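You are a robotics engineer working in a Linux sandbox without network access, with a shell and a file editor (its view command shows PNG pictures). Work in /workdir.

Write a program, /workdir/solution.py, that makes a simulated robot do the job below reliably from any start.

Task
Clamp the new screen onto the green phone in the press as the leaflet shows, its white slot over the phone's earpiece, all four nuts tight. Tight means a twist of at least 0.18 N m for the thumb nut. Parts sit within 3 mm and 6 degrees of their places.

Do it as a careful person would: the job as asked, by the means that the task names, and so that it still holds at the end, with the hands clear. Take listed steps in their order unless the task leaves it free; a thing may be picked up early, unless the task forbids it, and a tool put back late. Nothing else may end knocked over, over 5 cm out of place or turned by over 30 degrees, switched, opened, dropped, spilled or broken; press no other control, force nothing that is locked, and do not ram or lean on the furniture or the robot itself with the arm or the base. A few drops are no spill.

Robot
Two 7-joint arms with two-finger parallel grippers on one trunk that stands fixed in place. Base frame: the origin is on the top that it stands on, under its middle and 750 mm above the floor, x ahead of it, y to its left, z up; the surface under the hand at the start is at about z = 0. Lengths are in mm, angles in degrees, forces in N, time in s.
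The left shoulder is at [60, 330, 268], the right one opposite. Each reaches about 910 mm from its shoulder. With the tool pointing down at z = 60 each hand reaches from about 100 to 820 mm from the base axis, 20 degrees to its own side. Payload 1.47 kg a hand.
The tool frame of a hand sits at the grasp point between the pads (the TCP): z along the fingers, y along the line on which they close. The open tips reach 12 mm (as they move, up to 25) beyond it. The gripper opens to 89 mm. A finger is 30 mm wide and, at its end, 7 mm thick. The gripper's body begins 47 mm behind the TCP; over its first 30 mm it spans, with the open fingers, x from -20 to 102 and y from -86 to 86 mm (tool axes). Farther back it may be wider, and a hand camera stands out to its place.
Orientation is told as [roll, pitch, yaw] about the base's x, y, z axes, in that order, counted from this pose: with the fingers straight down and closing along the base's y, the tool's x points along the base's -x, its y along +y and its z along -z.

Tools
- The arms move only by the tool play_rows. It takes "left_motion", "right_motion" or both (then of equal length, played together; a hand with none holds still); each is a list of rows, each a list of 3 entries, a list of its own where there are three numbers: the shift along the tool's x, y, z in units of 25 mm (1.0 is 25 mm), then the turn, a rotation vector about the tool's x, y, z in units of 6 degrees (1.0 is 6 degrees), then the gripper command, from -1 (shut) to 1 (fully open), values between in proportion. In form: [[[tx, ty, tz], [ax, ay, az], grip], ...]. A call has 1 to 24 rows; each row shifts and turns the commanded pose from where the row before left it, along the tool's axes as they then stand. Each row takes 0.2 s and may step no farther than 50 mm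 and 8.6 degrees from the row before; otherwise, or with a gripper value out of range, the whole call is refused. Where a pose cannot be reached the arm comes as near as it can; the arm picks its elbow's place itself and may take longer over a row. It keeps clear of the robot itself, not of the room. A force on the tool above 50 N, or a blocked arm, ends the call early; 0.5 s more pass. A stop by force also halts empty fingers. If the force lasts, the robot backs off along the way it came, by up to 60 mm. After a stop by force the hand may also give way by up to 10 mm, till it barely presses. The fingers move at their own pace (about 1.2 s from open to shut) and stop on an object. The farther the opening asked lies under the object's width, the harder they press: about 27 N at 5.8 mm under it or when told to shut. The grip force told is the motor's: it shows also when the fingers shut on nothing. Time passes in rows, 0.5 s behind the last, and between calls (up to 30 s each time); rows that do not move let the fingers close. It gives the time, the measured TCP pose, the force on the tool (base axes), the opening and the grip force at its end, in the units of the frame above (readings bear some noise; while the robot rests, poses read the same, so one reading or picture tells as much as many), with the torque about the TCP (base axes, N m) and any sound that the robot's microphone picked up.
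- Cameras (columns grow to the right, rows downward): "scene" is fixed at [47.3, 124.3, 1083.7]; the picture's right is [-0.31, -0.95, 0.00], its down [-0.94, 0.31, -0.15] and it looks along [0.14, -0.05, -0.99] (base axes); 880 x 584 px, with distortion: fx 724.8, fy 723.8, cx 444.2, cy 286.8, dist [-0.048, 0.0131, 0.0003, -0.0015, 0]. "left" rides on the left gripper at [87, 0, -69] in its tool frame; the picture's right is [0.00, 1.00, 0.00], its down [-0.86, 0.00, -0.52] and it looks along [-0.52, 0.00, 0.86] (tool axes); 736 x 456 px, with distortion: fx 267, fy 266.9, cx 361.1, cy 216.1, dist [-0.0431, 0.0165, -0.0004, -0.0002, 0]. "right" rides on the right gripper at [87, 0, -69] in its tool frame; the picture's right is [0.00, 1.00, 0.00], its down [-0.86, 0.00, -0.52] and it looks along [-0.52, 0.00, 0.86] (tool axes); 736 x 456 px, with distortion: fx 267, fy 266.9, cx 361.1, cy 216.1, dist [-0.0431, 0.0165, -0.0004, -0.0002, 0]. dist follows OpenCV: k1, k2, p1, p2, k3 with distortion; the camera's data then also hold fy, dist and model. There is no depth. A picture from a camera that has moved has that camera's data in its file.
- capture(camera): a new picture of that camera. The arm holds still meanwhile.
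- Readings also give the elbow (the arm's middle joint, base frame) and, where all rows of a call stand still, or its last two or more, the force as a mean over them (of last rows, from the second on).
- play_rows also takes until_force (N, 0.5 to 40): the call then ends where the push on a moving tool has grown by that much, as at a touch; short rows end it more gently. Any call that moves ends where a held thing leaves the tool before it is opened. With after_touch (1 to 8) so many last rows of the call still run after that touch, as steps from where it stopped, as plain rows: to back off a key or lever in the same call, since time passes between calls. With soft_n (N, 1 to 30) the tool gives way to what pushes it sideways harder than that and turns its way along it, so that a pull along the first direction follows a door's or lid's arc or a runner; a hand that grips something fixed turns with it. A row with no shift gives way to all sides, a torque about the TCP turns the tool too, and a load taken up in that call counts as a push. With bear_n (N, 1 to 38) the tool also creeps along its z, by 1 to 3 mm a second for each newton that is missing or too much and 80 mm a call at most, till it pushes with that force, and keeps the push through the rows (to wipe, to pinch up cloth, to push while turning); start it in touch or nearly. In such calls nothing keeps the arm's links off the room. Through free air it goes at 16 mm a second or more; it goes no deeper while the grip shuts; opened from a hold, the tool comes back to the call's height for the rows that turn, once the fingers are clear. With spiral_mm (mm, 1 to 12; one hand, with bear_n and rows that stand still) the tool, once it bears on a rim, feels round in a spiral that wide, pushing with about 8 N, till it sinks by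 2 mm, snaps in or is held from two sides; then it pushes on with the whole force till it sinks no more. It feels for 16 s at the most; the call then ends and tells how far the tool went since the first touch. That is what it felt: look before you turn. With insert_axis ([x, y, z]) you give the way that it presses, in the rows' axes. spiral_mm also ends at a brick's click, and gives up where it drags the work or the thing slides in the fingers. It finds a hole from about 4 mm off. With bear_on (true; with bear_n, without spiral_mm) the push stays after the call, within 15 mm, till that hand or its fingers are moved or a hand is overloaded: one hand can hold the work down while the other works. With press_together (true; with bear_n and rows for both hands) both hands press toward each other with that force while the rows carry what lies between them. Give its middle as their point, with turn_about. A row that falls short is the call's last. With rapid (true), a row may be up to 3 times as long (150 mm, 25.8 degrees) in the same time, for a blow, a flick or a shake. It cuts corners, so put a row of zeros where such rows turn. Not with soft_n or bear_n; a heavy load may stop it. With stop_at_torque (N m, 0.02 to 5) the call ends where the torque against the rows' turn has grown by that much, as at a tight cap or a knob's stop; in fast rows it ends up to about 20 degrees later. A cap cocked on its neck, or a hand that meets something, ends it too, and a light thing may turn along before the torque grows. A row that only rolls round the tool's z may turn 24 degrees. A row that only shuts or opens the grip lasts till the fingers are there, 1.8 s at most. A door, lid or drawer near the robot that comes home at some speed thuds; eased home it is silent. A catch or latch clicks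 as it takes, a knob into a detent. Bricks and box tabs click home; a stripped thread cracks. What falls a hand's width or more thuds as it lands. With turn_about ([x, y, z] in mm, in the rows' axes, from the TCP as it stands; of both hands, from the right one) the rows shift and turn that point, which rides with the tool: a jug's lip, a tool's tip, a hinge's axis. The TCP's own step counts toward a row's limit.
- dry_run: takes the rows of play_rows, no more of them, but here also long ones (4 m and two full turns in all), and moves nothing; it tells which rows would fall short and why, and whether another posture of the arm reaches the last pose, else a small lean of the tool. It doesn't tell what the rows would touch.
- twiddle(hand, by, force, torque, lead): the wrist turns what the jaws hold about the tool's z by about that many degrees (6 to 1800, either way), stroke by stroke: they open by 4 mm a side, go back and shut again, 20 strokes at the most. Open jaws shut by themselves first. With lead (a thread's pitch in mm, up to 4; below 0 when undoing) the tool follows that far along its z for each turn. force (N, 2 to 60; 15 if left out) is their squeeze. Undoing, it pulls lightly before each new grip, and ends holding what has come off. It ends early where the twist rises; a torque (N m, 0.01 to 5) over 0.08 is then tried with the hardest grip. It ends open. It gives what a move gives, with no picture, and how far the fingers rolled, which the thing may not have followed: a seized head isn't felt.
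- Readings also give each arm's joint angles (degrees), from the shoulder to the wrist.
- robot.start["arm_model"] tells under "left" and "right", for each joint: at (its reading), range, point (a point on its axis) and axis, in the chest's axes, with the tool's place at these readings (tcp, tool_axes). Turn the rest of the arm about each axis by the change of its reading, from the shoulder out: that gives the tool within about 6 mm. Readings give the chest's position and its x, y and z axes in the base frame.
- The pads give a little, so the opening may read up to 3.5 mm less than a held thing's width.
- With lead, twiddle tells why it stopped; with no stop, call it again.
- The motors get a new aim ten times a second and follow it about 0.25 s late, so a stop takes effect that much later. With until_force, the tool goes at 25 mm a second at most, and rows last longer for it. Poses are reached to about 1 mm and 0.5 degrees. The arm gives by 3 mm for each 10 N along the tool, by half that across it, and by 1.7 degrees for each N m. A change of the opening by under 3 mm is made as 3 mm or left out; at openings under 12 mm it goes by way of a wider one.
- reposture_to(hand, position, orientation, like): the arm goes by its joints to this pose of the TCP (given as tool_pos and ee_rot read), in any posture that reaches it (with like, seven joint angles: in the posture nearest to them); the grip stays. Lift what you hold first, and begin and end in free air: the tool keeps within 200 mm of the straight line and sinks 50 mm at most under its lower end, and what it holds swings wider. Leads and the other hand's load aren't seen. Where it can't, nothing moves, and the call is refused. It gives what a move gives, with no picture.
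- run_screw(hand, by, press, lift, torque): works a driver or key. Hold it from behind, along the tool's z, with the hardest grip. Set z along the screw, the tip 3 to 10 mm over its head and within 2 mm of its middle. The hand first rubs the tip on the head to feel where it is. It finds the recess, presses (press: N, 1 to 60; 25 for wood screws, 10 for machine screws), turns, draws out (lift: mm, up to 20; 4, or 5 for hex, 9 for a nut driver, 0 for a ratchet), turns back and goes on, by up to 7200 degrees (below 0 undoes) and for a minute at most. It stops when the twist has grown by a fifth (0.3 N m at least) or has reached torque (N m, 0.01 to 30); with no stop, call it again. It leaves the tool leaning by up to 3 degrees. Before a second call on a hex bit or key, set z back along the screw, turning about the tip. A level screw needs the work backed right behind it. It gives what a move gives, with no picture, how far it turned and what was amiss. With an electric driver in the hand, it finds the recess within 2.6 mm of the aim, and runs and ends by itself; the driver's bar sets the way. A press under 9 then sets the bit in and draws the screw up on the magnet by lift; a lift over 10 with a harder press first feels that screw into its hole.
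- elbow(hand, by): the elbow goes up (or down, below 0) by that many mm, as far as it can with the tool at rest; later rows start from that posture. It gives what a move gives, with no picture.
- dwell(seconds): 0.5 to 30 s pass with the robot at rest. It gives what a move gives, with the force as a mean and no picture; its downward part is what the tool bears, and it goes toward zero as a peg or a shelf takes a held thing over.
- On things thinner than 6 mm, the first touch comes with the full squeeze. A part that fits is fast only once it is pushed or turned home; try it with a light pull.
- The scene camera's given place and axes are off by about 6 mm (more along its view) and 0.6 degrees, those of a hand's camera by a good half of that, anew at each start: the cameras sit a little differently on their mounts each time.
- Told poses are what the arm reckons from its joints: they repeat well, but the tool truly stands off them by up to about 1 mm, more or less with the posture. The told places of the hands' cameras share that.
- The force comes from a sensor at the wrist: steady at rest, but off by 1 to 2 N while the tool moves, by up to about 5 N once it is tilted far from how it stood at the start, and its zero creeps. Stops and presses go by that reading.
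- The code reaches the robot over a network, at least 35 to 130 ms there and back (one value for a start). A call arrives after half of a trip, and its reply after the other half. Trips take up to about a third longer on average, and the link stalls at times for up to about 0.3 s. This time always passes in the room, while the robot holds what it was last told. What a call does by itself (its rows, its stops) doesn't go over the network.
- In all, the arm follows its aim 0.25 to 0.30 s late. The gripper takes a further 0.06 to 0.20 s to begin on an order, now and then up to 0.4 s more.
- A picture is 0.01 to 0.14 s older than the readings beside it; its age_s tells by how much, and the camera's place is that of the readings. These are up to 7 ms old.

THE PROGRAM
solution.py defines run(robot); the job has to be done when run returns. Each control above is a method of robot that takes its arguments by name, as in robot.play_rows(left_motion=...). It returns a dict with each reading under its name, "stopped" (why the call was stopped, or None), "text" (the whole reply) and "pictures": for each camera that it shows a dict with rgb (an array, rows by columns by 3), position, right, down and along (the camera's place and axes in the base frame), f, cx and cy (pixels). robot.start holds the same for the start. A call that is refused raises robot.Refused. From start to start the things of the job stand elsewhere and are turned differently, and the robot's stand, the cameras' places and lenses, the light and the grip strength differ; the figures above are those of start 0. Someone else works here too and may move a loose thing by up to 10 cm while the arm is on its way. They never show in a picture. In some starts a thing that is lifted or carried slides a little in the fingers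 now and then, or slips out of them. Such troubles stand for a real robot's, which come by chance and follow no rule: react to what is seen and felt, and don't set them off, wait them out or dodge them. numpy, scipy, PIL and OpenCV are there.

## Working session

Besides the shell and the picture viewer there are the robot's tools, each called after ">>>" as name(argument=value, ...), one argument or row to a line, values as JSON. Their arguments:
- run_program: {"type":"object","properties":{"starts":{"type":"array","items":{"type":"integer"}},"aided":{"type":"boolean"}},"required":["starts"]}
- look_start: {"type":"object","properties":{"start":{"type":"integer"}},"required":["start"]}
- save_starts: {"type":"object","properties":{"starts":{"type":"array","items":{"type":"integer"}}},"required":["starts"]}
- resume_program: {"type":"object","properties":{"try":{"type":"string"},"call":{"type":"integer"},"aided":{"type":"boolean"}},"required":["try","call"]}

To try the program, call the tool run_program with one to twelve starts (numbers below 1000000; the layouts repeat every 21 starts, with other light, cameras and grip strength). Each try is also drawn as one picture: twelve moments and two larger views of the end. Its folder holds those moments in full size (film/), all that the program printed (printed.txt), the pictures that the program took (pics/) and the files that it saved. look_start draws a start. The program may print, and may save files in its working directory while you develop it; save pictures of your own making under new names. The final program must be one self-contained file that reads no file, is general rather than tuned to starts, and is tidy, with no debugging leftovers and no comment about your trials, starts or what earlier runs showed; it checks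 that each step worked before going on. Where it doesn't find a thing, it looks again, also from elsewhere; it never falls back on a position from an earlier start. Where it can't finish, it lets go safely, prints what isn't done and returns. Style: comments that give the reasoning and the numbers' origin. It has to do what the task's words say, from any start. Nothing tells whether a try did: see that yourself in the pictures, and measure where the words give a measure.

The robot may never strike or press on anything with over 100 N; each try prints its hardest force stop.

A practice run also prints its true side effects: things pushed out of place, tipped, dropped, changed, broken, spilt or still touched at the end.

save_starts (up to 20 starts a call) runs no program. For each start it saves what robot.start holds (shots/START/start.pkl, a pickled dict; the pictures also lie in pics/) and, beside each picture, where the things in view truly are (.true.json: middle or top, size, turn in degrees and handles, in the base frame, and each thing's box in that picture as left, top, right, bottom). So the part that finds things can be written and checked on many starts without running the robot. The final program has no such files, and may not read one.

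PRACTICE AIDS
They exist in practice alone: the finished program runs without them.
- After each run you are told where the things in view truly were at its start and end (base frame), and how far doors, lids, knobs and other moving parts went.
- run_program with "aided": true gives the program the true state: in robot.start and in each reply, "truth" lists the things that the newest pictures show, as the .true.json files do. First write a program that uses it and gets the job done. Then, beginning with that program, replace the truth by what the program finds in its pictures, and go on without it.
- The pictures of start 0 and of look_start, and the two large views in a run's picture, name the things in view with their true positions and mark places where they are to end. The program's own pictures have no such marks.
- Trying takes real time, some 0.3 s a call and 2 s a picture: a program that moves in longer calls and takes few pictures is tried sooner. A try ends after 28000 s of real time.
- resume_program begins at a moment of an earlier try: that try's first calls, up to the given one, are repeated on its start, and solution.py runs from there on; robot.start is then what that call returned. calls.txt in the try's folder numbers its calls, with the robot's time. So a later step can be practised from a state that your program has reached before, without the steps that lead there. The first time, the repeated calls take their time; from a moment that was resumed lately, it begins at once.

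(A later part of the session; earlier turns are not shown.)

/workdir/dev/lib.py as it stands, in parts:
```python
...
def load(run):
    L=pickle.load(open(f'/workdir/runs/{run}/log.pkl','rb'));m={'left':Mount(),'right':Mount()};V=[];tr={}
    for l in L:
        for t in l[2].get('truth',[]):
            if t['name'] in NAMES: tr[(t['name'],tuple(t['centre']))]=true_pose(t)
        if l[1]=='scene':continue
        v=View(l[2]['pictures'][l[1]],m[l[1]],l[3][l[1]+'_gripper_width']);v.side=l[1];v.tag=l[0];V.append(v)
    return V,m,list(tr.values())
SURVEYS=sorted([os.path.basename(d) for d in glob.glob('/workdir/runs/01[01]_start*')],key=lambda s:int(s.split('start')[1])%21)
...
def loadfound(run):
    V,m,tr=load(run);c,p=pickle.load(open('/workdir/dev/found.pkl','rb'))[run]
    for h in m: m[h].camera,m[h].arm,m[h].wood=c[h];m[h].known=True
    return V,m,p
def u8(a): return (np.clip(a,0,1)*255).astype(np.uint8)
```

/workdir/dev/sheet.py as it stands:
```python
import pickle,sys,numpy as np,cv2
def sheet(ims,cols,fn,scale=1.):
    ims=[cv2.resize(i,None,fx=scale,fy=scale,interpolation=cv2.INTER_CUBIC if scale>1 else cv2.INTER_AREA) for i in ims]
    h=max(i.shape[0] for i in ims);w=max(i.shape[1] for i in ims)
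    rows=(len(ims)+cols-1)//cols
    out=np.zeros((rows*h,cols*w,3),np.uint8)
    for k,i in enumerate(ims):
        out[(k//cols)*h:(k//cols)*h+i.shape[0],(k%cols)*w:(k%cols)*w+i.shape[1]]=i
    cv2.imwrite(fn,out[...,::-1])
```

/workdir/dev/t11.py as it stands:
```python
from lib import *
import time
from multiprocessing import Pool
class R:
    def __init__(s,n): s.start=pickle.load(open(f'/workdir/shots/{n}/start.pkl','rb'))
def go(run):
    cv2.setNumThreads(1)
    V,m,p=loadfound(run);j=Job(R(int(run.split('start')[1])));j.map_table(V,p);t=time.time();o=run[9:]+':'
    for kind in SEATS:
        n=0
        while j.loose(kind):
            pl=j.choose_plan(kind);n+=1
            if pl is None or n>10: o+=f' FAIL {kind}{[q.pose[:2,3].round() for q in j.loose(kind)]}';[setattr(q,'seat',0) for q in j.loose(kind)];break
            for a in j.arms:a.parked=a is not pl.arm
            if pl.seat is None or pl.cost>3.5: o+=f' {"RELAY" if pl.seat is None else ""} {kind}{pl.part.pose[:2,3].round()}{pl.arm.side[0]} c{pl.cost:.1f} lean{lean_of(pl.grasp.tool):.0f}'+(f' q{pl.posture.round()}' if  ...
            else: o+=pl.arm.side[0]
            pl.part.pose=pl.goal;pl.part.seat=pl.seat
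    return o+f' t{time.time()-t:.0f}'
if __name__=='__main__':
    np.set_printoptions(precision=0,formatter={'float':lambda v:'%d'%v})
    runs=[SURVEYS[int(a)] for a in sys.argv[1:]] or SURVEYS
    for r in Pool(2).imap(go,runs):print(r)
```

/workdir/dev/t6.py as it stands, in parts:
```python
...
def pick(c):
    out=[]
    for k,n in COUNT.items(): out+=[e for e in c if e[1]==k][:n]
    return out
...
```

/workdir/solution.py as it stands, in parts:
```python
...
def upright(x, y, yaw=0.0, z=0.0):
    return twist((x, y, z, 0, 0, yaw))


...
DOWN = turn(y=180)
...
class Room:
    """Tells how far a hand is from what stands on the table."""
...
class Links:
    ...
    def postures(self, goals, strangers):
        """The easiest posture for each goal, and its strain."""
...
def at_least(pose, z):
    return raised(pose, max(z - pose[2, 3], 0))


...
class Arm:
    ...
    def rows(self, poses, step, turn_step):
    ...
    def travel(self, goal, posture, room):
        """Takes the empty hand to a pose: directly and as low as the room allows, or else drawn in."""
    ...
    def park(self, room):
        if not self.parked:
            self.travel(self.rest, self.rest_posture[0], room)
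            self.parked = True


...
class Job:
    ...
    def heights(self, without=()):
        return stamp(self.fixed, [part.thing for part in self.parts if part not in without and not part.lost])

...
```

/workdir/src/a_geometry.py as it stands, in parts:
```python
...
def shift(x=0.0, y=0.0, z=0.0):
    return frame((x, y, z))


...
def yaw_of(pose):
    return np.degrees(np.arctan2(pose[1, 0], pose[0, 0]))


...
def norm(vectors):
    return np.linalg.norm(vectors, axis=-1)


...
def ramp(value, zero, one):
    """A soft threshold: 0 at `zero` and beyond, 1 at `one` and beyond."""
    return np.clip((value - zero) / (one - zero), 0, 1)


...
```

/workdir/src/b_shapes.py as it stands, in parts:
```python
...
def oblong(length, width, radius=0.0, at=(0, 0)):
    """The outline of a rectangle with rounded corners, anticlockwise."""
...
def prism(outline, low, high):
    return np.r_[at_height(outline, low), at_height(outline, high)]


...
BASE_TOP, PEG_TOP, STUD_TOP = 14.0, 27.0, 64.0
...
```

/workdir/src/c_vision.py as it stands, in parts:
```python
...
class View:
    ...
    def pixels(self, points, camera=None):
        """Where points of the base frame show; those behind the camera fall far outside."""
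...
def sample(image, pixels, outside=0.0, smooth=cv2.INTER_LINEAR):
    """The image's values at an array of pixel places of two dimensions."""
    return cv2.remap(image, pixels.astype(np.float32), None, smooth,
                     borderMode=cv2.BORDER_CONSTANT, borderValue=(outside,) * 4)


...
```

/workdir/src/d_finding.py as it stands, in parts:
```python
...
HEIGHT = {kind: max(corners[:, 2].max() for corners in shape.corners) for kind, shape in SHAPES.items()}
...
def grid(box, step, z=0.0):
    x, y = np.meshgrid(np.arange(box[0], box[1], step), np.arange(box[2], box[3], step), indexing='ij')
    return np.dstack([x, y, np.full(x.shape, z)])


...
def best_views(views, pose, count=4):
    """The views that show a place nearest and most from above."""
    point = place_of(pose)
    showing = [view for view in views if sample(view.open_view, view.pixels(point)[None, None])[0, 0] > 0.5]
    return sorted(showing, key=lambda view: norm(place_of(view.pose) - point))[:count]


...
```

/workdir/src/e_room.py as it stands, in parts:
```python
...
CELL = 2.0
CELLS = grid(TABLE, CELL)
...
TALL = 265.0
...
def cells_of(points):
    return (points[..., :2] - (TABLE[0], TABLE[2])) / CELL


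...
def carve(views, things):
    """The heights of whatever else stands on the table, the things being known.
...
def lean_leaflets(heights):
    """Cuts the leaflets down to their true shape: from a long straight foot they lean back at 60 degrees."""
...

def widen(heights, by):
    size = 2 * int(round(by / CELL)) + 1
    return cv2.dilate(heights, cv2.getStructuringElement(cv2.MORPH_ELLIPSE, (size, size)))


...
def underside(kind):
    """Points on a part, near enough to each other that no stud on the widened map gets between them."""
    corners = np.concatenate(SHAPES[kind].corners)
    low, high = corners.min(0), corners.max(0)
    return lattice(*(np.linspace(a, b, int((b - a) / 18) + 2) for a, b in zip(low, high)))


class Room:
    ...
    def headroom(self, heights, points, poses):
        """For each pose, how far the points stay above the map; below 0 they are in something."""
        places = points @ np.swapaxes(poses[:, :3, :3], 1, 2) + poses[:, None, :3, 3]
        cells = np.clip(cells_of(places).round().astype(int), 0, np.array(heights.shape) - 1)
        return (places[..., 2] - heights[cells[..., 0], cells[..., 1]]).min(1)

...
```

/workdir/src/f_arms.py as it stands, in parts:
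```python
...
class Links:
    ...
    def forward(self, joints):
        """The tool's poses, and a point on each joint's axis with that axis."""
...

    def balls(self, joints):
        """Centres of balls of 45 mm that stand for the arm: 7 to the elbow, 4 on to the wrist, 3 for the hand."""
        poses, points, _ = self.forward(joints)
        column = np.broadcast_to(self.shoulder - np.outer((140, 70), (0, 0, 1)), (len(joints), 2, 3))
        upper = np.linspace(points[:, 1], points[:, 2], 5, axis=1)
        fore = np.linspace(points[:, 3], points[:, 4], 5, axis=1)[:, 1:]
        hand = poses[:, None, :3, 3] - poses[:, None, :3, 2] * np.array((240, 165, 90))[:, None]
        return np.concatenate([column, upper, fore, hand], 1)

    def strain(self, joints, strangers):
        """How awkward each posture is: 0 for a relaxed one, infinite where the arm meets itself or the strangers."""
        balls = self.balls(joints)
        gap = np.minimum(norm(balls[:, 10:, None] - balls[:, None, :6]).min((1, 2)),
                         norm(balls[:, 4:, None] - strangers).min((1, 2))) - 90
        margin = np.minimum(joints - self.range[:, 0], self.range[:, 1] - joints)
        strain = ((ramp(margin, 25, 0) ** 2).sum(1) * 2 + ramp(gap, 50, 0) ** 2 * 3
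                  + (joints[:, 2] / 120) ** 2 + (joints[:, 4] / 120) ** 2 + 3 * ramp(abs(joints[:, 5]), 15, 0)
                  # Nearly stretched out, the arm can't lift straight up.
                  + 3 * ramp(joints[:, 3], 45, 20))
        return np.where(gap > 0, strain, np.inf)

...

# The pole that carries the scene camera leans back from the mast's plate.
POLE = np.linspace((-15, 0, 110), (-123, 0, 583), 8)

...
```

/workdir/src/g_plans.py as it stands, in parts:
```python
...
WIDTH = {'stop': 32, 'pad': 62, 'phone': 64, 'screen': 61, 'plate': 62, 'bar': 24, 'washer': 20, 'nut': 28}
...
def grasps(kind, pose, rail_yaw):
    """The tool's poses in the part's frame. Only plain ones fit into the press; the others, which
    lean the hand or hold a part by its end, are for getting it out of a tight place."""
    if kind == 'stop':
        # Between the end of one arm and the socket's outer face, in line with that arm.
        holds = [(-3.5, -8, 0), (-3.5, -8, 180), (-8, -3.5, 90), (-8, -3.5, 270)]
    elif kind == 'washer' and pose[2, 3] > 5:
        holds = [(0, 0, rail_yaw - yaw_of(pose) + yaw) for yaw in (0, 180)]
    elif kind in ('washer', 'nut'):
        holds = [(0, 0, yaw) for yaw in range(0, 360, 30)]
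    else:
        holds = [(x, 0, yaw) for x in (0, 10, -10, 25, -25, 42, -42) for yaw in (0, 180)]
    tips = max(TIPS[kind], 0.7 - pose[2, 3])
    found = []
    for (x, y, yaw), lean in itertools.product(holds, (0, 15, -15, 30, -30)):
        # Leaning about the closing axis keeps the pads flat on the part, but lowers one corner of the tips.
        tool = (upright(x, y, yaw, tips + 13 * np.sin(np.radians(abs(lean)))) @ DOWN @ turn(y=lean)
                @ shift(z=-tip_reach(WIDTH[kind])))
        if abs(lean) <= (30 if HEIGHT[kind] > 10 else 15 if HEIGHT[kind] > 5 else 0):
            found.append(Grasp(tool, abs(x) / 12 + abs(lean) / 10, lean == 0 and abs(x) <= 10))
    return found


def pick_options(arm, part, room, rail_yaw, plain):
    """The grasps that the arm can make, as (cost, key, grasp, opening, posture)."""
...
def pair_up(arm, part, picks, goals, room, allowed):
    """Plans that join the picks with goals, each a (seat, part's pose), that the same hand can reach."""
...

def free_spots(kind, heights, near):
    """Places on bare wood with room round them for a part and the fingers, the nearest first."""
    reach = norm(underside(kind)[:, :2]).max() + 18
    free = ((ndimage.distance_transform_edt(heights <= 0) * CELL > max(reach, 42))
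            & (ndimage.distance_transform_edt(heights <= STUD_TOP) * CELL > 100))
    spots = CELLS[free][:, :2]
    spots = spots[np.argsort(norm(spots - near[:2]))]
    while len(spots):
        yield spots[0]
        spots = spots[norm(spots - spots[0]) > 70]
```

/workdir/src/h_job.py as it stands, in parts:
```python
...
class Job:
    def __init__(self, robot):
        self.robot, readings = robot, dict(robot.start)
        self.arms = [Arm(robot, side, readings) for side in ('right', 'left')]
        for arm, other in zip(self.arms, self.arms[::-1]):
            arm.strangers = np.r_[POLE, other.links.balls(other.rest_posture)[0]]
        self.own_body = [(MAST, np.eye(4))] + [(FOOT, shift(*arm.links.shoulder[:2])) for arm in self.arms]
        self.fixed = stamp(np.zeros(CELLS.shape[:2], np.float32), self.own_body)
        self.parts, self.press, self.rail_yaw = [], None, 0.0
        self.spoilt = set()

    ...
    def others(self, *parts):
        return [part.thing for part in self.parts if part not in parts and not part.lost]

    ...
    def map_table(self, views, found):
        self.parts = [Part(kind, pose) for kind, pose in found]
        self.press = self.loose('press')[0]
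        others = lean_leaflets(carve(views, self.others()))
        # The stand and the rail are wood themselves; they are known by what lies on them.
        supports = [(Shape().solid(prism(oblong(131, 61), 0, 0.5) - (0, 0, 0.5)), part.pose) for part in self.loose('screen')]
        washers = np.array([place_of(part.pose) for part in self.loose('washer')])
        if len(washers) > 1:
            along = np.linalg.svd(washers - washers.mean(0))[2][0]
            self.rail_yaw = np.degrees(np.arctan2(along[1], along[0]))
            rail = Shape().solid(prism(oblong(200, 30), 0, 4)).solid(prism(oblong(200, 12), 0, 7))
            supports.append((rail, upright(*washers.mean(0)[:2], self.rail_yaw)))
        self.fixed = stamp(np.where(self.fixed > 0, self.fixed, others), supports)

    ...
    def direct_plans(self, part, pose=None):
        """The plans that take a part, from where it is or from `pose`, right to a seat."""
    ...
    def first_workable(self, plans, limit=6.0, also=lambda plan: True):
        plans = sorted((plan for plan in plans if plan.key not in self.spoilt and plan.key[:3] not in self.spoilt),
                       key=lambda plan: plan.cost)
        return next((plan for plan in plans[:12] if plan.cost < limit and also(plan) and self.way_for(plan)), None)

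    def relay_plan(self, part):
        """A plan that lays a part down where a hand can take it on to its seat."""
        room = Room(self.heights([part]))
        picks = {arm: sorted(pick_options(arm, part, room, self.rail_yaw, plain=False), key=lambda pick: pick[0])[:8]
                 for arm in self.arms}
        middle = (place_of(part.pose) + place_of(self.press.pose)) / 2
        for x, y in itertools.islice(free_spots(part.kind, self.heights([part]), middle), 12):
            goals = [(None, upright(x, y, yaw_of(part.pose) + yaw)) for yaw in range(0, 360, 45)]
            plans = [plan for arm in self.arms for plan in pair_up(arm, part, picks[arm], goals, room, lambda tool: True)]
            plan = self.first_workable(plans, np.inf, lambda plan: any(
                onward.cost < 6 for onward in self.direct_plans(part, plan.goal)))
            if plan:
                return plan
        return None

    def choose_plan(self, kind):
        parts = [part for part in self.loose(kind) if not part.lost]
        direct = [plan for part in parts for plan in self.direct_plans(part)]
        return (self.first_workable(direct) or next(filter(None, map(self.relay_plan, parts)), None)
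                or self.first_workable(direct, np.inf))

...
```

```bash
cd /workdir; cat > dev/e7.py <<'E'

def run(robot):
    job=Job(robot);R,L=job.arms;room=Room(job.heights());out=[]
    def go(a,g): a.travel(g,a.links.postures([g],a.strangers)[0][0],room)
    def dry(a,ps):
        try: return robot.dry_run(**{a.side+'_motion':a.rows(ps,1e3,1e3)})['text']
        except robot.Refused as e: return 'REF '+str(e)
    L.park(room)
    for yaw in range(0,360,45):
        try: go(R,upright(380,100,yaw,140)@DOWN)
        except Setback as e: out.append(('skip',yaw,str(e)));continue
        for r in (120,150,180,210):
            for b in (-90,-50,-10):
                for z in (25,110,340):
                    p=upright(60+r*np.cos(np.radians(b)),330+r*np.sin(np.radians(b)),yaw,z)@DOWN
                    out.append(('R',r,b,z,yaw,dry(R,[at_least(p,110),p]),R.joints))
    R.park(room)
    for yaw in range(0,360,30):
        try: go(L,upright(390,330,yaw,110)@DOWN)
        except Setback as e: out.append(('skip',yaw,str(e)));continue
        for r in (100,125,150,175,200,225,250):
            for z in (25,100):
                p=upright(60+r,330,yaw,z)@DOWN
                out.append(('L',r,0,z,yaw,dry(L,[at_least(p,100),p]),L.joints))
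    import pickle;pickle.dump(out,open('out.pkl','wb'))
E
cat src/*.py dev/e7.py > solution.py
```

```text
(no output)
```

>>> run_program(
  starts=[0],
  aided=true,
)

```text
start 0: the program ran to its end; ended at 84 s after 479 calls; force stops 0; side effects: none; picture: runs/017_start0/film.png
truly, at the start (base frame, mm): press base middle [397.0, 226.0, 32.0], turned -5.0 degrees; corner stop middle [88.0, 110.0, 10.0], turned 123.0 degrees; corner stop middle [187.0, 290.0, 10.0], turned -121.0 degrees; corner stop middle [317.0, 479.0, 10.0], turned -166.0 degrees; corner stop middle [203.0, 222.0, 10.0], turned -112.0 degrees; silicone pad middle [440.0, 57.0, 3.0], turned -71.0 degrees; screenless phone middle [202.0, 449.0, 4.0], turned -115.0 degrees; new screen middle [354.0, 380.0, 13.0], turned -90.0 degrees; press plate middle [504.0, 427.0, 5.0], turned 178.0 degrees; clamp bar middle [287.0, 52.0, 6.0], turned 159.0 degrees; clamp bar middle [160.0, -99.0, 6.0], turned 131.0 degrees; thick washer middle [242.0, -97.0, 12.0], turned -90.0 degrees; thick washer middle [292.0, -97.0, 12.0], turned -90.0 degrees; thick washer middle [342.0, -97.0, 12.0], turned -90.0 degrees; thick washer middle [392.0, -97.0, 12.0], turned -90.0 degrees; thumb nut middle [451.0, -81.0, 8.0], turned 16.0 degrees
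truly, at the end (base frame, mm): press base middle [397.0, 226.0, 32.0], turned -5.0 degrees; corner stop middle [88.0, 110.0, 10.0], turned 123.0 degrees; corner stop middle [187.0, 290.0, 10.0], turned -121.0 degrees; corner stop middle [317.0, 479.0, 10.0], turned -166.0 degrees; corner stop middle [203.0, 222.0, 10.0], turned -112.0 degrees; silicone pad middle [440.0, 57.0, 3.0], turned -71.0 degrees; screenless phone middle [202.0, 449.0, 4.0], turned -115.0 degrees; new screen middle [354.0, 380.0, 13.0], turned -90.0 degrees; press plate middle [504.0, 427.0, 5.0], turned 178.0 degrees; clamp bar middle [287.0, 52.0, 6.0], turned 159.0 degrees; clamp bar middle [160.0, -99.0, 6.0], turned 131.0 degrees; thick washer middle [242.0, -97.0, 12.0], turned -90.0 degrees; thick washer middle [292.0, -97.0, 12.0], turned -90.0 degrees; thick washer middle [342.0, -97.0, 12.0], turned -90.0 degrees; thick washer middle [392.0, -97.0, 12.0], turned -90.0 degrees; thumb nut middle [451.0, -81.0, 8.0], turned 16.0 degrees
```

```bash
cd /workdir; python3 - <<'E'
import pickle,re,collections
O=pickle.load(open('runs/017_start0/out.pkl','rb'))
c=collections.Counter();ex={}
for o in O:
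    if o[0]=='skip':print(o);continue
    k=re.sub(r'-?[\d.]+','#',o[5]);c[k]+=1;ex[k]=o
for k,n in c.most_common(14):print(n,ex[k][:5],ex[k][5][:420].replace('\n',' | '))
print(len(c))
E
```

```text
191 ('L', 250, 0, 100, 330) every row is in reach
90 ('R', 210, -50, 340, 315) right hand would fall short: row 1, 2 (row 1: the arm would meet the other arm; short by 45.0 mm and 0.0 degrees; no clear posture reaches the last pose from here; it does with the tool turned by [0.0, 15.0, 0.0] degrees about the base axes)
73 ('R', 180, -90, 340, 315) right hand would fall short: row 1, 2 (row 1: the arm would meet the other arm; short by 178.0 mm and 0.0 degrees; no clear posture reaches the last pose from here)
17 ('L', 150, 0, 100, 330) left hand would fall short: row 1, 2 (row 1: the arm would meet the robot's body; short by 30.0 mm and 0.0 degrees; no clear posture reaches the last pose from here; it does with the tool turned by [-13.0, 8.0, 0.0] degrees about the base axes)
15 ('R', 210, -10, 340, 315) right hand would fall short: row 1, 2 (row 1: the arm is stretched; short by 19.0 mm and 0.0 degrees; no clear posture reaches the last pose from here; it does with the tool turned by [15.0, 0.0, 0.0] degrees about the base axes)
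15 ('L', 125, 0, 25, 300) left hand would fall short: row 1, 2 (row 1: joint 2, 4 at its end (1 is at the shoulder); short by 14.0 mm and 0.0 degrees; no clear posture reaches the last pose from here)
13 ('L', 100, 0, 25, 330) left hand would fall short: row 1, 2 (row 1: the arm would meet the robot's body; short by 78.0 mm and 0.0 degrees; no clear posture reaches the last pose from here)
10 ('L', 175, 0, 25, 270) left hand would fall short: row 2 (row 2: the arm would meet the robot's body; short by 6.0 mm and 0.0 degrees; another posture of the arm reaches the last pose)
10 ('L', 125, 0, 100, 300) left hand would fall short: row 1, 2 (row 1: joint 2, 4 at its end (1 is at the shoulder); short by 14.0 mm and 0.0 degrees; no clear posture reaches the last pose from here; it does with the tool turned by [-7.0, 13.0, 0.0] degrees about the base axes)
7 ('R', 210, -90, 340, 315) right hand would fall short: row 1, 2 (row 1: the arm would meet the other arm; short by 159.0 mm and 0.0 degrees; another posture of the arm reaches the last pose)
6 ('L', 175, 0, 25, 330) left hand would fall short: row 2 (row 2: joint 4, 7 at its end (1 is at the shoulder); short by 66.0 mm and 0.0 degrees; another posture of the arm reaches the last pose)
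3 ('L', 125, 0, 100, 210) left hand would fall short: row 1, 2 (row 1: joint 2, 4 at its end (1 is at the shoulder); short by 14.0 mm and 0.0 degrees; another posture of the arm reaches the last pose)
2 ('L', 150, 0, 100, 30) left hand would fall short: row 1, 2 (row 1: the arm would meet the robot's body; short by 6.0 mm and 0.0 degrees; another posture of the arm reaches the last pose)
2 ('L', 150, 0, 25, 300) left hand would fall short: row 2 (row 2: joint 2, 4 at its end (1 is at the shoulder); short by 57.0 mm and 0.0 degrees; no clear posture reaches the last pose from here; it does with the tool turned by [-7.0, 13.0, 0.0] degrees about the base axes)
16
```

```bash
cd /workdir; python3 - <<'E'
import pickle,re,collections
O=pickle.load(open('runs/017_start0/out.pkl','rb'))
D={o[:5]:o[5] for o in O}
def c(t): return '.' if 'every row' in t else 'p' if 'another posture' in t else 'S' if 'stretched' in t else 'x' if 'other arm' in t else 'B' if 'body' in t else 'J' if 'joint' in t else '?'
print('R: per r (120,150,180,210), yaws 0..315')
for b in (-90,-50,-10):
    for z in (25,110,340): print(b,z,'\t',' '.join(''.join(c(D['R',r,b,z,y]) for y in range(0,360,45)) for r in (120,150,180,210)))
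print('L: yaws 0..330')
for r in (100,125,150,175,200,225,250): print(r,' '.join(''.join(c(D['L',r,0,z,y]) for y in range(0,360,30)) for z in (25,100)))
E
```

```text
R: per r (120,150,180,210), yaws 0..315
-90 25 	 xxxxxxxx xpppxpxp ........ ........
-90 110 	 xxxxxxxx xxxxxxxx ........ ........
-90 340 	 xxxxxxxx xxxxxxxx xxxxxxxx x...x.xp
-50 25 	 xxxxxxxx xxxxxxxx .....p.. ........
-50 110 	 xxxxxxxx xxxxxxxx .....x.. ........
-50 340 	 xxxxxxxx xxxxxxxx xxx.xxxx .x...x.x
-10 25 	 xxxxxxxx xxxxxxxx ......p. ........
-10 110 	 xxxxxxxx xxxxxxxx ......x. ........
-10 340 	 xxxxxxxx xxxxSxxx xSSSSSxS SSSSSSSS
L: yaws 0..330
100 BBJBJJJJJBJB BBJBJJJJJBJB
125 BBJBJJJJJBJB BBJBJpppJBJB
150 BBJBpppppBJB Bp.B.....B.B
175 BpppppppppBp p...........
200 p........... ............
225 ............ ............
250 ............ ............
```

```bash
cd /workdir; python3 - <<'E'
s=open('src/f_arms.py').read()
a=s.index("    def balls(self");b=s.index("        margin = np.minimum(joints - self.range")
s=s[:a]+'''    def balls(self, joints):
        """Centres of balls that stand for the arm: 7 from the foot to the elbow, 4 on to the wrist, 6 for the hand."""
        poses, points, _ = self.forward(joints)
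        column = np.broadcast_to(self.shoulder - np.outer((180, 90), (0, 0, 1)), (len(joints), 2, 3))
        upper = np.linspace(points[:, 1], points[:, 2], 5, axis=1)
        fore = np.linspace(points[:, 3], points[:, 4], 5, axis=1)[:, 1:]
        hand = np.array([(0, 0, -240), (0, 0, -165), (0, 41, -90), (0, -41, -90), (66, 0, -80), (0, 0, -20)])
        return np.concatenate([column, upper, fore, poses[:, None, :3, 3] + hand @ np.swapaxes(poses[:, :3, :3], 1, 2)], 1)

    def strain(self, joints, strangers):
        """How awkward each posture is: 0 for a relaxed one, infinite where the arm meets itself or the strangers.

        The distances between the balls' centres are those that the robot keeps, as dry_run tells them.
        """
        balls = self.balls(joints)
        gap = np.minimum(norm(balls[:, 10:, None] - balls[:, None, :6]).min((1, 2)) - 112,
                         (norm(balls[:, 4:, None] - strangers[:, :3]) - strangers[:, 3]).min((1, 2)))
'''+s[b:]
s=s.replace("ramp(gap, 50, 0) ** 2 * 3","ramp(gap, 40, 0) ** 2 * 3")
s=s.replace('''# The pole that carries the scene camera leans back from the mast's plate.
POLE = np.linspace((-15, 0, 110), (-123, 0, 583), 8)''','''# The pole that carries the scene camera leans back from the mast's plate; as (x, y, z, the distance to keep).
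POLE = np.linspace((-15, 0, 110, 90), (-123, 0, 583, 90), 8)''')
open('src/f_arms.py','w').write(s)
s=open('src/h_job.py').read()
s=s.replace("arm.strangers = np.r_[POLE, other.links.balls(other.rest_posture)[0]]","arm.strangers = np.r_[POLE, np.insert(other.links.balls(other.rest_posture)[0], 3, 140, 1)]")
open('src/h_job.py','w').write(s)
E
cd dev; python3 - <<'E'
from lib import *
from t11 import R
j=Job(R(0));Ra,La=j.arms
def f(a,ps):
    q,s=a.links.postures(ps,a.strangers);return ''.join('x' if v==np.inf else 'p' if abs(k[4])>110 else str(min(int(v),9)) for k,v in zip(q,s))
for b in (-90,-50,-10):
    for z in (25,110,340): print(b,z,'\t',' '.join(f(Ra,[upright(60+r*np.cos(np.radians(b)),330+r*np.sin(np.radians(b)),y,z)@DOWN for y in range(0,360,45)]) for r in (120,150,180,210)))
for r in (100,125,150,175,200,225,250): print(r,' '.join(f(La,[upright(60+r,330,y,z)@DOWN for y in range(0,360,30)]) for z in (25,100)))
E
export OMP_NUM_THREADS=1; python3 t11.py
```

```text
-90 25 	 xxxxxxxx xxxxxxxx 212122x2 0x410021
-90 110 	 xxxxxxxx xxxxxxxx xxxxxxxx 0x200020
-90 340 	 xxxxxxxx xxxxxxxx xxxxxxxx xxxxxxxx
-50 25 	 xxxxxxxx xxx1xxxx 121012xx 00000002
-50 110 	 xxxxxxxx xxxxxxxx 221012xx 00000002
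-50 340 	 xxxxxxxx xxxxxxxx xxx11xxx x110011x
-10 25 	 xxxxxxxx xxxx1xxx x120012x 20000000
-10 110 	 xxxxxxxx xxxx1xxx x130012x 20000000
-10 340 	 xxxxxxxx xxxxxxxx xxxxxxxx xxxxxxxx
100 xxxxxxxxxxxx xxxxxxxxxxxx
125 xxxxxpppxxxx xxxxxxpxxxxx
150 xxpppppppppx xxpxpppppxpx
175 xppppppppppp x32221112223
200 222p22222p22 211111111111
225 111111111111 111111111111
250 100000000000 000000000000
21:rl  stop[208 211]r c4.0 lean0 q[75 34 0 105 0 41 8] RELAY stop[191 279]r c3.6 lean15 q[71 42 4 91 18 44 92]rr  phone[204 449]l c4.0 lean0 q[10 -89 -89 178 -89 90 73]llllllllllll t5
22:ll  stop[174 444]l c5.8 lean0 q[-133 -19 73 164 -139 -28 172] RELAY stop[186 388]l c5.5 lean30 q[12 -20 -11 175 -26 53 -14]  stop[204 422]l c5.8 lean0 q[-127 -34 77 166 -120 -39 172]lllll RELAY bar[68 204]l c5.8 lean30 q[24 -26 38 176 40 59 6]  bar[208 284]l c6.0 lean0 q[-25 -5 38 162 -171 -22 167]lllrrl RELAY nut[377 -67]l c2.1 lean15l RELAY nut[82 63]r c2.5 lean15r t7
2:rrl RELAY stop[154 287]l c8.2 lean30 q[-10 -21 16 175 17 56 3]  stop[240 292]l c5.8 lean0 q[-84 -4 94 157 -170 -23 149]llllllllrlllrl t6
3:rl  stop[190 467]l c3.9 lean0 q[-93 -54 72 178 71 55 61] RELAY stop[188 284]l c10.2 lean15 q[7 6 37 158 157 -32 -12]  stop[210 330]l c5.3 lean0 q[76 -14 -64 165 148 -25 -172]llll  bar[130 188]r c3.5 lean0 q[82 27 0 116 0 36 136] RELAY bar[343 -13]r c2.8 lean15lllrlllrl t6
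4:  stop[222 362]r c3.5 lean0 q[75 68 6 43 -6 69 53]  stop[75 161]l c4.2 lean0 q[1 27 103 165 127 -34 155] RELAY stop[190 285]l c4.5 lean30 q[-12 -15 15 170 22 53 10]l RELAY stop[107 448]l c4.6 lean30 q[-52 -14 -1 170 -8 54 -6]  stop[212 410]l c5.0 lean0 q[73 -50 -81 168 109 -53 -172] RELAY pad[375 156]r c6.1 lean15 q[41 46 11 84 6 59 -127]lllll RELAY bar[143 219]l c4.1 lean30 q[19 -15 15 171 22 53 10]lllllllll t7
5:lll RELAY stop[174 437]l c4.8 lean30 q[-77 -14 13 170 28 52 16]  stop[240 406]l c4.0 lean0 q[23 -50 -70 178 -68 51 35]lllll RELAY bar[178 225]l c5.7 lean30 q[-22 -26 38 176 50 57 16]  bar[210 300]l c5.0 lean0 q[86 -13 -61 165 151 -24 -172]llrlll RELAY nut[77 71]r c2.5 lean15r RELAY nut[537 137]r c1.8 lean15l t7
6:rll RELAY stop[91 -4]l c3.6 lean30 q[76 15 -4 135 23 57 21]llrr FAIL plate[array([418, 423])]rrrrlllllr t5
7:lrl  stop[227 374]l c5.5 lean0 q[76 25 -108 166 -131 -32 -157]lllll RELAY bar[149 338]l c9.2 lean30 q[-63 -22 11 177 22 55 10]  bar[210 438]l c3.7 lean0 q[-86 -67 79 178 78 68 -3]lllllll  nut[166 211]l c5.0 lean0 q[91 -5 -39 162 172 -22 -151] t6
8:rrl RELAY stop[169 346]l c7.8 lean30 q[26 -21 -12 175 -22 54 -11]  stop[232 310]l c5.2 lean0 q[-96 11 112 162 154 -24 131]llll RELAY bar[84 212]l c5.5 lean30 q[42 -21 10 176 24 54 13]r FAIL bar[array([123, 433])]rrrlllrr t35
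9:rrr RELAY stop[168 293]l c10.3 lean30 q[45 -24 4 178 -15 54 -16]  stop[228 276]l c5.3 lean0 q[-58 -3 70 158 -172 -23 154]llllllllrrrrr RELAY nut[96 41]r c1.9 lean15r t6
10:l RELAY stop[179 268]l c6.6 lean30 q[67 -20 -11 175 -25 53 -13]r RELAY stop[152 446]l c6.6 lean15 q[-38 5 -44 159 -150 -31 19]  stop[240 384]l c5.8 lean0 q[69 -3 -82 158 172 -23 78] FAIL stop[array([160, 307])]llllllllrlllrl t7
11:llr RELAY stop[126 -4]r c2.4 lean15rr RELAY phone[187 268]r c5.4 lean15 q[76 32 1 115 15 20 146]rrllllllllllr t5
33:lll FAIL stop[array([191, -271])]l  phone[197 213]r c3.8 lean0 q[88 34 -13 106 11 40 153]lllllllllllr t12
13:rrl  stop[236 453]l c4.5 lean0 q[-75 -40 64 177 61 42 -73]rllll RELAY bar[153 229]r c6.7 lean0 q[74 36 3 101 -2 43 70]rrrrllrrl t6
14:rl  stop[226 359]r c4.6 lean0 q[76 70 0 40 0 70 117] RELAY stop[130 228]l c5.6 lean30 q[90 -19 -15 174 -19 55 -6]  stop[230 278]l c5.0 lean0 q[-74 -22 73 165 -134 -30 172]l RELAY phone[283 486]l c6.7 lean0 q[-31 -15 3 175 2 20 42]rl FAIL plate[array([381, 640])]rlllllllll t6
15:rr RELAY stop[68 155]l c6.6 lean30 q[22 -25 39 175 51 56 17]  stop[212 274]l c4.6 lean0 q[115 -33 -75 167 121 -38 -172] RELAY stop[180 358]l c4.9 lean15 q[41 -63 -71 178 -64 78 22]llllllrrrrllllr t6
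16:rr  stop[90 83]l c3.7 lean0 q[81 -15 1 173 1 22 132] RELAY stop[144 269]l c5.9 lean30 q[25 -18 0 173 9 54 7]llllllllllllllr t5
17:r RELAY stop[102 -9]r c4.0 lean30 q[75 13 -5 138 28 54 25]r RELAY stop[166 269]l c7.3 lean30 q[-28 -30 71 168 29 60 150]r RELAY stop[42 227]l c6.9 lean30 q[85 -19 4 174 6 55 3]rr  phone[179 446]l c5.7 lean0 q[45 -12 -76 163 148 -23 -172]lllrrrrrrrrr t7
18:  stop[98 496]l c5.5 lean0 q[16 -27 -72 167 128 -33 -172] RELAY stop[74 198]l c4.8 lean15 q[137 -55 -69 177 -57 68 32]r RELAY stop[158 221]r c3.8 lean15 q[77 28 2 120 16 19 141]  stop[176 236]r c3.7 lean0 q[78 37 0 99 0 44 111] RELAY stop[201 329]l c6.7 lean0 q[23 -8 -21 166 172 -22 -151]llllll  bar[168 454]l c5.2 lean0 q[-132 -14 70 163 -148 -25 172]llrlrll RELAY nut[43 74]r c3.0 lean15 RELAY nut[172 226]r c1.6 lean0  nut[204 236]l c5.4 lean0 q[-60 14 106 162 149 -26 135] t8
19:lr  stop[93 86]l c4.0 lean0 q[32 -24 62 170 46 30 136] RELAY stop[232 382]l c5.4 lean15 q[-28 7 -17 155 -150 -30 29]  stop[232 334]l c5.4 lean0 q[80 -3 -76 158 172 -23 -157]llllllllrrr RELAY nut[104 -39]r c2.0 lean15r RELAY nut[143 216]r c3.1 lean15r RELAY nut[603 14]r c2.0 lean15l t11
20:rr RELAY stop[170 294]l c7.2 lean15 q[77 -91 -83 178 -74 103 40]r RELAY stop[147 342]l c8.2 lean30 q[0 -21 -4 176 -6 55 -3]rr RELAY phone[159 458]l c6.1 lean15 q[-65 9 44 158 146 -31 -13]  phone[226 362]l c4.7 lean0 q[-105 -21 77 165 -132 -28 172]lllllllllll RELAY nut[89 -187]l c3.0 lean15r t8
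```

```bash
cd /workdir/dev; cat > t12.py <<'E'
from lib import *
from t11 import R
ims=[]
for a in sys.argv[1:]:
    i,x,y=map(int,a.split(','))
    run=SURVEYS[i];V,m,p=loadfound(run);j=Job(R(int(run.split('start')[1])));j.map_table(V,p)
    box=(max(x-170,-40),min(x+170,660),y-170,min(y+170,780))
    P=grid(box,1,3.);v=best_views(V,shift(x,y),1)[0];im=sample(v.rgb,v.pixels(P))
    H=j.heights();c=cells_of(P).round().astype(int).clip(0,np.array(H.shape)-1);h=cv2.applyColorMap(u8(np.sqrt(H[c[...,0],c[...,1]]/265)),cv2.COLORMAP_TURBO)[...,::-1]
    ims+=[np.ascontiguousarray(k[::-1,::-1]) for k in (im,h)]
sheet(ims,4,'/workdir/pics/s.png',1)
E
python3 t12.py 6,418,423 14,381,640 8,123,433 10,160,307 12,191,-271 4,375,156
```

```text
(no output)
```

View /workdir/pics/s.png

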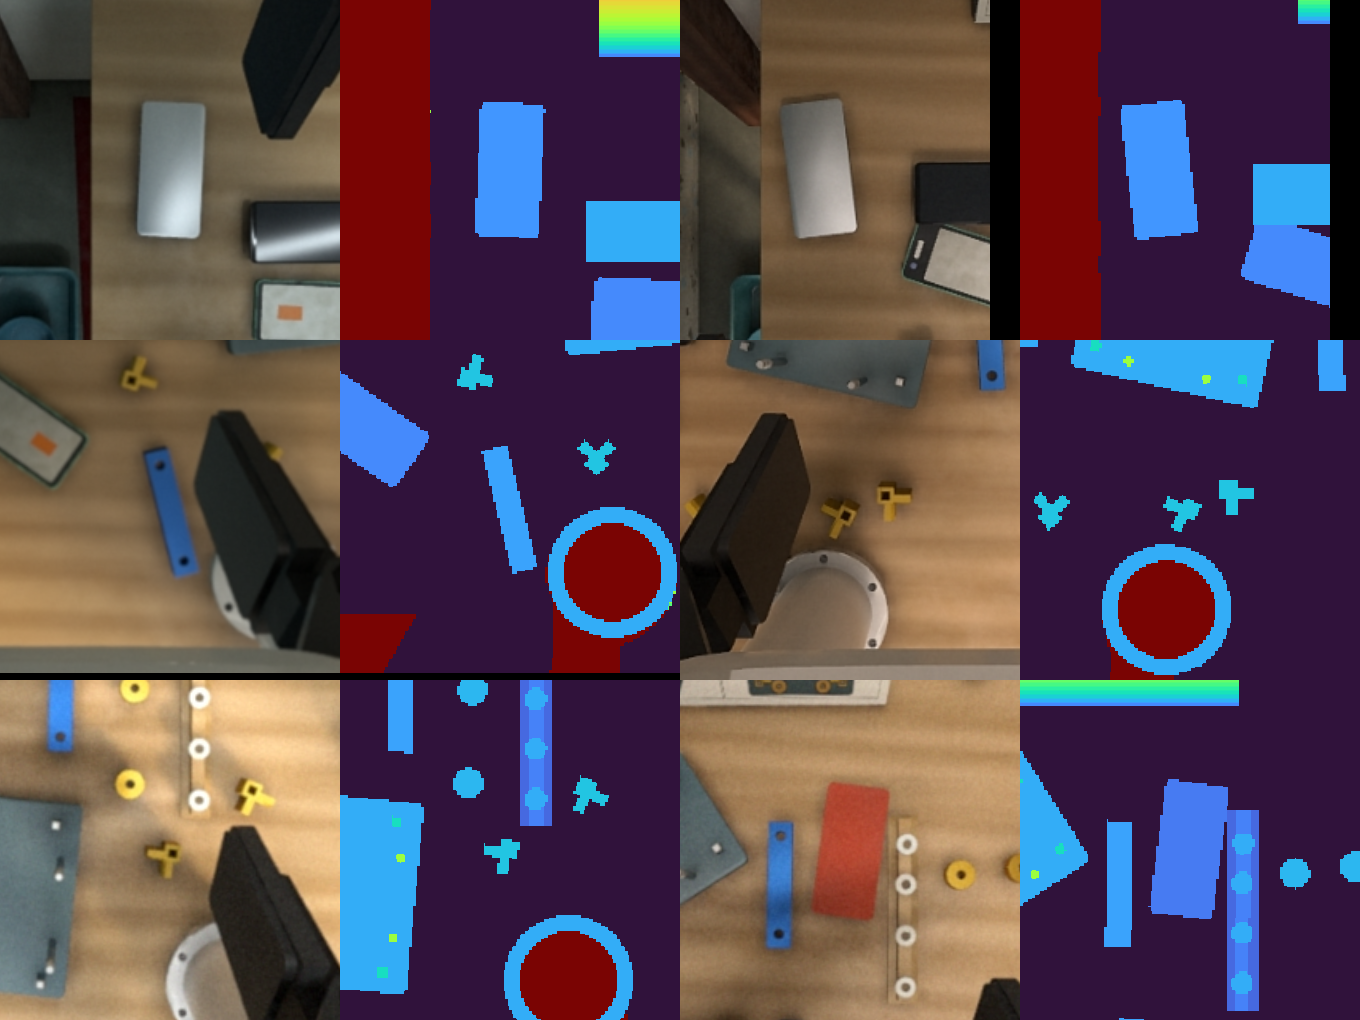

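```bash
cd /workdir/dev; python3 - <<'E'
from lib import *
ims=[]
for i,run in enumerate(SURVEYS):
    V,m,p=loadfound(run)
    v=[v for v in V if v.side=='left'][1]
    im=np.ascontiguousarray(np.rot90(v.rgb,1 if v.told[0,0]>0 else 3));v2=[v for v in V if v.side=='left'][2]
    im=cv2.resize(v2.rgb[:330,:430],None,fx=.52,fy=.52,interpolation=cv2.INTER_AREA);cv2.putText(im,str(i),(3,15),0,.5,(255,255,0),2);ims.append(im)
sheet(ims,6,'/workdir/pics/s.png',1)
E
```

```text
(no output)
```

View /workdir/pics/s.png

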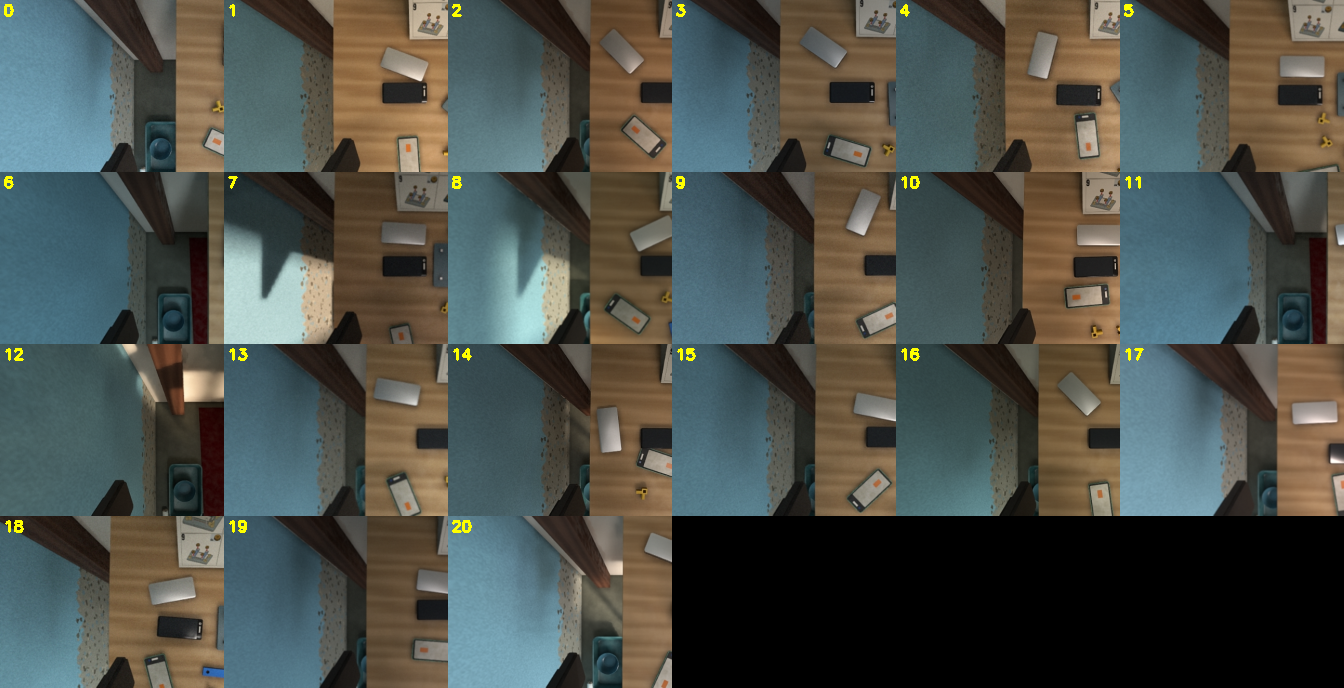

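```bash
cd /workdir; python3 - <<'E'
s=open('src/e_room.py').read()
s=s.replace('''def widen(heights, by):''','''def open_ends(heights):
    """Where the wood ends along a straight line right across the map, the table ends. A hand may
    reach out over that edge, though nothing can be laid down there."""
    taken = (heights[30:280] > 0).mean(0)
    for side in (1, -1):
        for column in np.flatnonzero((taken[::side][3:] > 0.97) & (taken[::side][:-3] < 0.3)) + 3:
            beyond = heights[:, ::side][:, column - 3:column + 45]
            beyond[beyond == TALL] = 0.1
    return heights


def widen(heights, by):''')
open('src/e_room.py','w').write(s)
s=open('src/h_job.py').read()
s=s.replace("lean_leaflets(carve(views, self.others()))","open_ends(lean_leaflets(carve(views, self.others())))")
s=s.replace("prism(oblong(200, 30), 0, 4)","prism(oblong(190, 22), 0, 4)").replace("prism(oblong(200, 12), 0, 7)","prism(oblong(190, 12), 0, 7)")
a=s.index("    def relay_plan(self");b=s.index("    def choose_plan(")
s=s[:a]+'''    def table_plans(self, part, picks):
        """For one free spot after the other, the plans that lay the part down there."""
        heights = self.heights([part])
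        room, shoulders = Room(heights), [arm.links.shoulder for arm in self.arms]
        for x, y in itertools.islice(free_spots(part.kind, heights, part.pose, self.press.pose, shoulders), 20):
            poses = np.array([upright(x, y, yaw_of(part.pose) + yaw) for yaw in range(0, 360, 30)])
            goals = [(None, pose) for pose in poses[room.headroom(room.wide, underside(part.kind), poses) >= 0]]
            yield [plan for arm in picks for plan in pair_up(arm, part, picks[arm], goals, room, lambda tool: True)]

    def relay_plan(self, part):
        """A plan that lays a part down where a hand can take it on to its seat with ease."""
        room = Room(self.heights([part]))
        picks = {arm: sorted(pick_options(arm, part, room, self.rail_yaw, plain=False), key=lambda pick: pick[0])[:6]
                 for arm in self.arms}

        def leads_on(plan):
            return any(onward.cost < 3.5 for onward in self.direct_plans(part, plan.goal))
        found = (self.first_workable(plans, np.inf, leads_on) for plans in self.table_plans(part, picks))
        return next(filter(None, found), None)

'''+s[b:]
open('src/h_job.py','w').write(s)
s=open('src/g_plans.py').read()
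a=s.index("def free_spots(")
s=s[:a]+'''def free_spots(kind, heights, start, end, shoulders):
    """Places on bare wood with room for a part and the fingers, those with the least detour first.

    They keep 280 mm from the shoulders: nearer to its own foot, an arm has to contort itself.
    """
    free = ((ndimage.distance_transform_edt(heights <= 0) * CELL > WIDTH[kind] / 2 + 22)
            & (ndimage.distance_transform_edt(heights <= STUD_TOP) * CELL > 100))
    spots = CELLS[free][:, :2]
    spots = spots[np.all([norm(spots - shoulder[:2]) > 280 for shoulder in shoulders], 0)]
    spots = spots[np.argsort(norm(spots - start[:2, 3]) + norm(spots - end[:2, 3]))]
    while len(spots):
        yield spots[0]
        spots = spots[norm(spots - spots[0]) > 45]
'''
s=s.replace("(0, 15, -15, 30, -30)):","(0, 15, -15, 30, -30, 45, -45)):").replace("(30 if HEIGHT[kind] > 10 else","(45 if HEIGHT[kind] > 10 else")
open('src/g_plans.py','w').write(s)
s=open('src/f_arms.py').read()
s=s.replace("ramp(gap, 40, 0) ** 2 * 3","ramp(gap, 25, 0) ** 2 * 2")
open('src/f_arms.py','w').write(s)
E
cd dev; sed -i 's/ q{pl.posture.round()}/ q5:{pl.posture[4]:.0f}/' t11.py; export OMP_NUM_THREADS=1; python3 t11.py
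```

```text
21:rrl RELAY stop[191 279]r c3.6 lean15 q5:18rr  phone[204 449]l c4.0 lean0 q5:-89llllllllllll t6
22:ll  stop[174 444]l c5.6 lean0 q5:172 RELAY stop[186 388]l c4.5 lean30 q5:9llllll RELAY bar[68 204]l c5.1 lean30 q5:40llllrrl RELAY nut[377 -67]l c2.1 lean15l RELAY nut[82 63]r c2.2 lean15r t7
2:rrl RELAY stop[154 287]l c5.3 lean30 q5:17lllllllllrlllrl t6
3:rl  stop[190 467]l c3.9 lean0 q5:71 RELAY stop[188 284]l c5.0 lean15 q5:157lllllr RELAY bar[343 -13]r c2.5 lean15lllrlllrl t6
4:r  stop[75 161]l c3.9 lean0 q5:127 RELAY stop[190 285]l c4.7 lean15 q5:65l RELAY stop[107 448]l c5.2 lean15 q5:-65l RELAY pad[375 156]r c4.8 lean15 q5:-17lllll RELAY bar[143 219]l c4.1 lean15 q5:68lllllllll t7
5:lll RELAY stop[174 437]l c4.0 lean15 q5:-39llllll  bar[178 225]l c5.5 lean0 q5:172llrlll RELAY nut[77 71]r c2.7 lean15r RELAY nut[537 137]r c1.8 lean15l t6
6:rll RELAY stop[91 -4]l c3.7 lean30 q5:23llrrllllllllllr t5
7:lrl  stop[227 374]l c4.6 lean0 q5:-131lllll RELAY bar[149 338]l c8.6 lean30 q5:22llllllll  nut[166 211]l c4.8 lean0 q5:143 t6
8:rrl RELAY stop[169 346]l c5.0 lean30 q5:-22lllll RELAY bar[84 212]l c4.8 lean30 q5:24l FAIL bar[array([123, 433])]llrrrrrl t36
9:rrr RELAY stop[168 293]l c6.1 lean30 q5:-15lllllllllrrrrr RELAY nut[96 41]r c1.7 lean15r t5
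10:l  stop[152 446]l c5.3 lean0 q5:-159 RELAY stop[179 268]l c4.8 lean30 q5:-26l RELAY stop[160 307]l c7.7 lean45 q5:-52lllllllllrlllrl t6
11:llr RELAY stop[126 -4]r c2.3 lean15rr RELAY phone[187 268]r c4.6 lean15 q5:15rrllllllllllr t5
33:lll FAIL stop[array([191, -271])]lrlllllllllllr t16
13:rrl  stop[236 453]l c4.5 lean0 q5:61rllll RELAY bar[153 229]l c4.9 lean15 q5:-158rrrrllrrl t6
14:rl  stop[226 359]r c3.6 lean0 q5:-0 RELAY stop[130 228]l c5.2 lean30 q5:-19ll RELAY phone[283 486]l c5.3 lean15 q5:14lllrlllllllll t5
15:rr  stop[68 155]l c5.8 lean0 q5:-172 RELAY stop[180 358]r c4.3 lean15 q5:12lllllrllllrrrrl t5
16:rr  stop[90 83]l c3.7 lean0 q5:1 RELAY stop[144 269]l c5.0 lean30 q5:9lllllllllllllrl t5
17:r RELAY stop[102 -9]r c4.0 lean30 q5:28r RELAY stop[166 269]l c5.3 lean30 q5:29r RELAY stop[42 227]l c6.2 lean30 q5:6ll  phone[179 446]l c5.1 lean0 q5:148lllrrrrrrrrr t6
18:  stop[98 496]l c5.0 lean0 q5:128 RELAY stop[74 198]r c4.3 lean15 q5:-24r RELAY stop[158 221]r c2.6 lean15r RELAY stop[201 329]l c5.9 lean0 q5:172llllll  bar[168 454]l c5.1 lean0 q5:-148llrlrll RELAY nut[43 74]r c2.7 lean15l t7
19:lrl RELAY stop[232 382]l c3.6 lean0 q5:-88lllllllllrrr RELAY nut[104 -39]r c1.9 lean15r RELAY nut[143 216]r c2.1 lean15r RELAY nut[603 14]r c2.0 lean15l t9
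20:rr RELAY stop[170 294]l c5.3 lean30 q5:-6r RELAY stop[147 342]l c6.3 lean30 q5:-6ll  phone[159 458]l c5.0 lean0 q5:113lllllllllll RELAY nut[89 -187]l c2.1 lean15l t7
```

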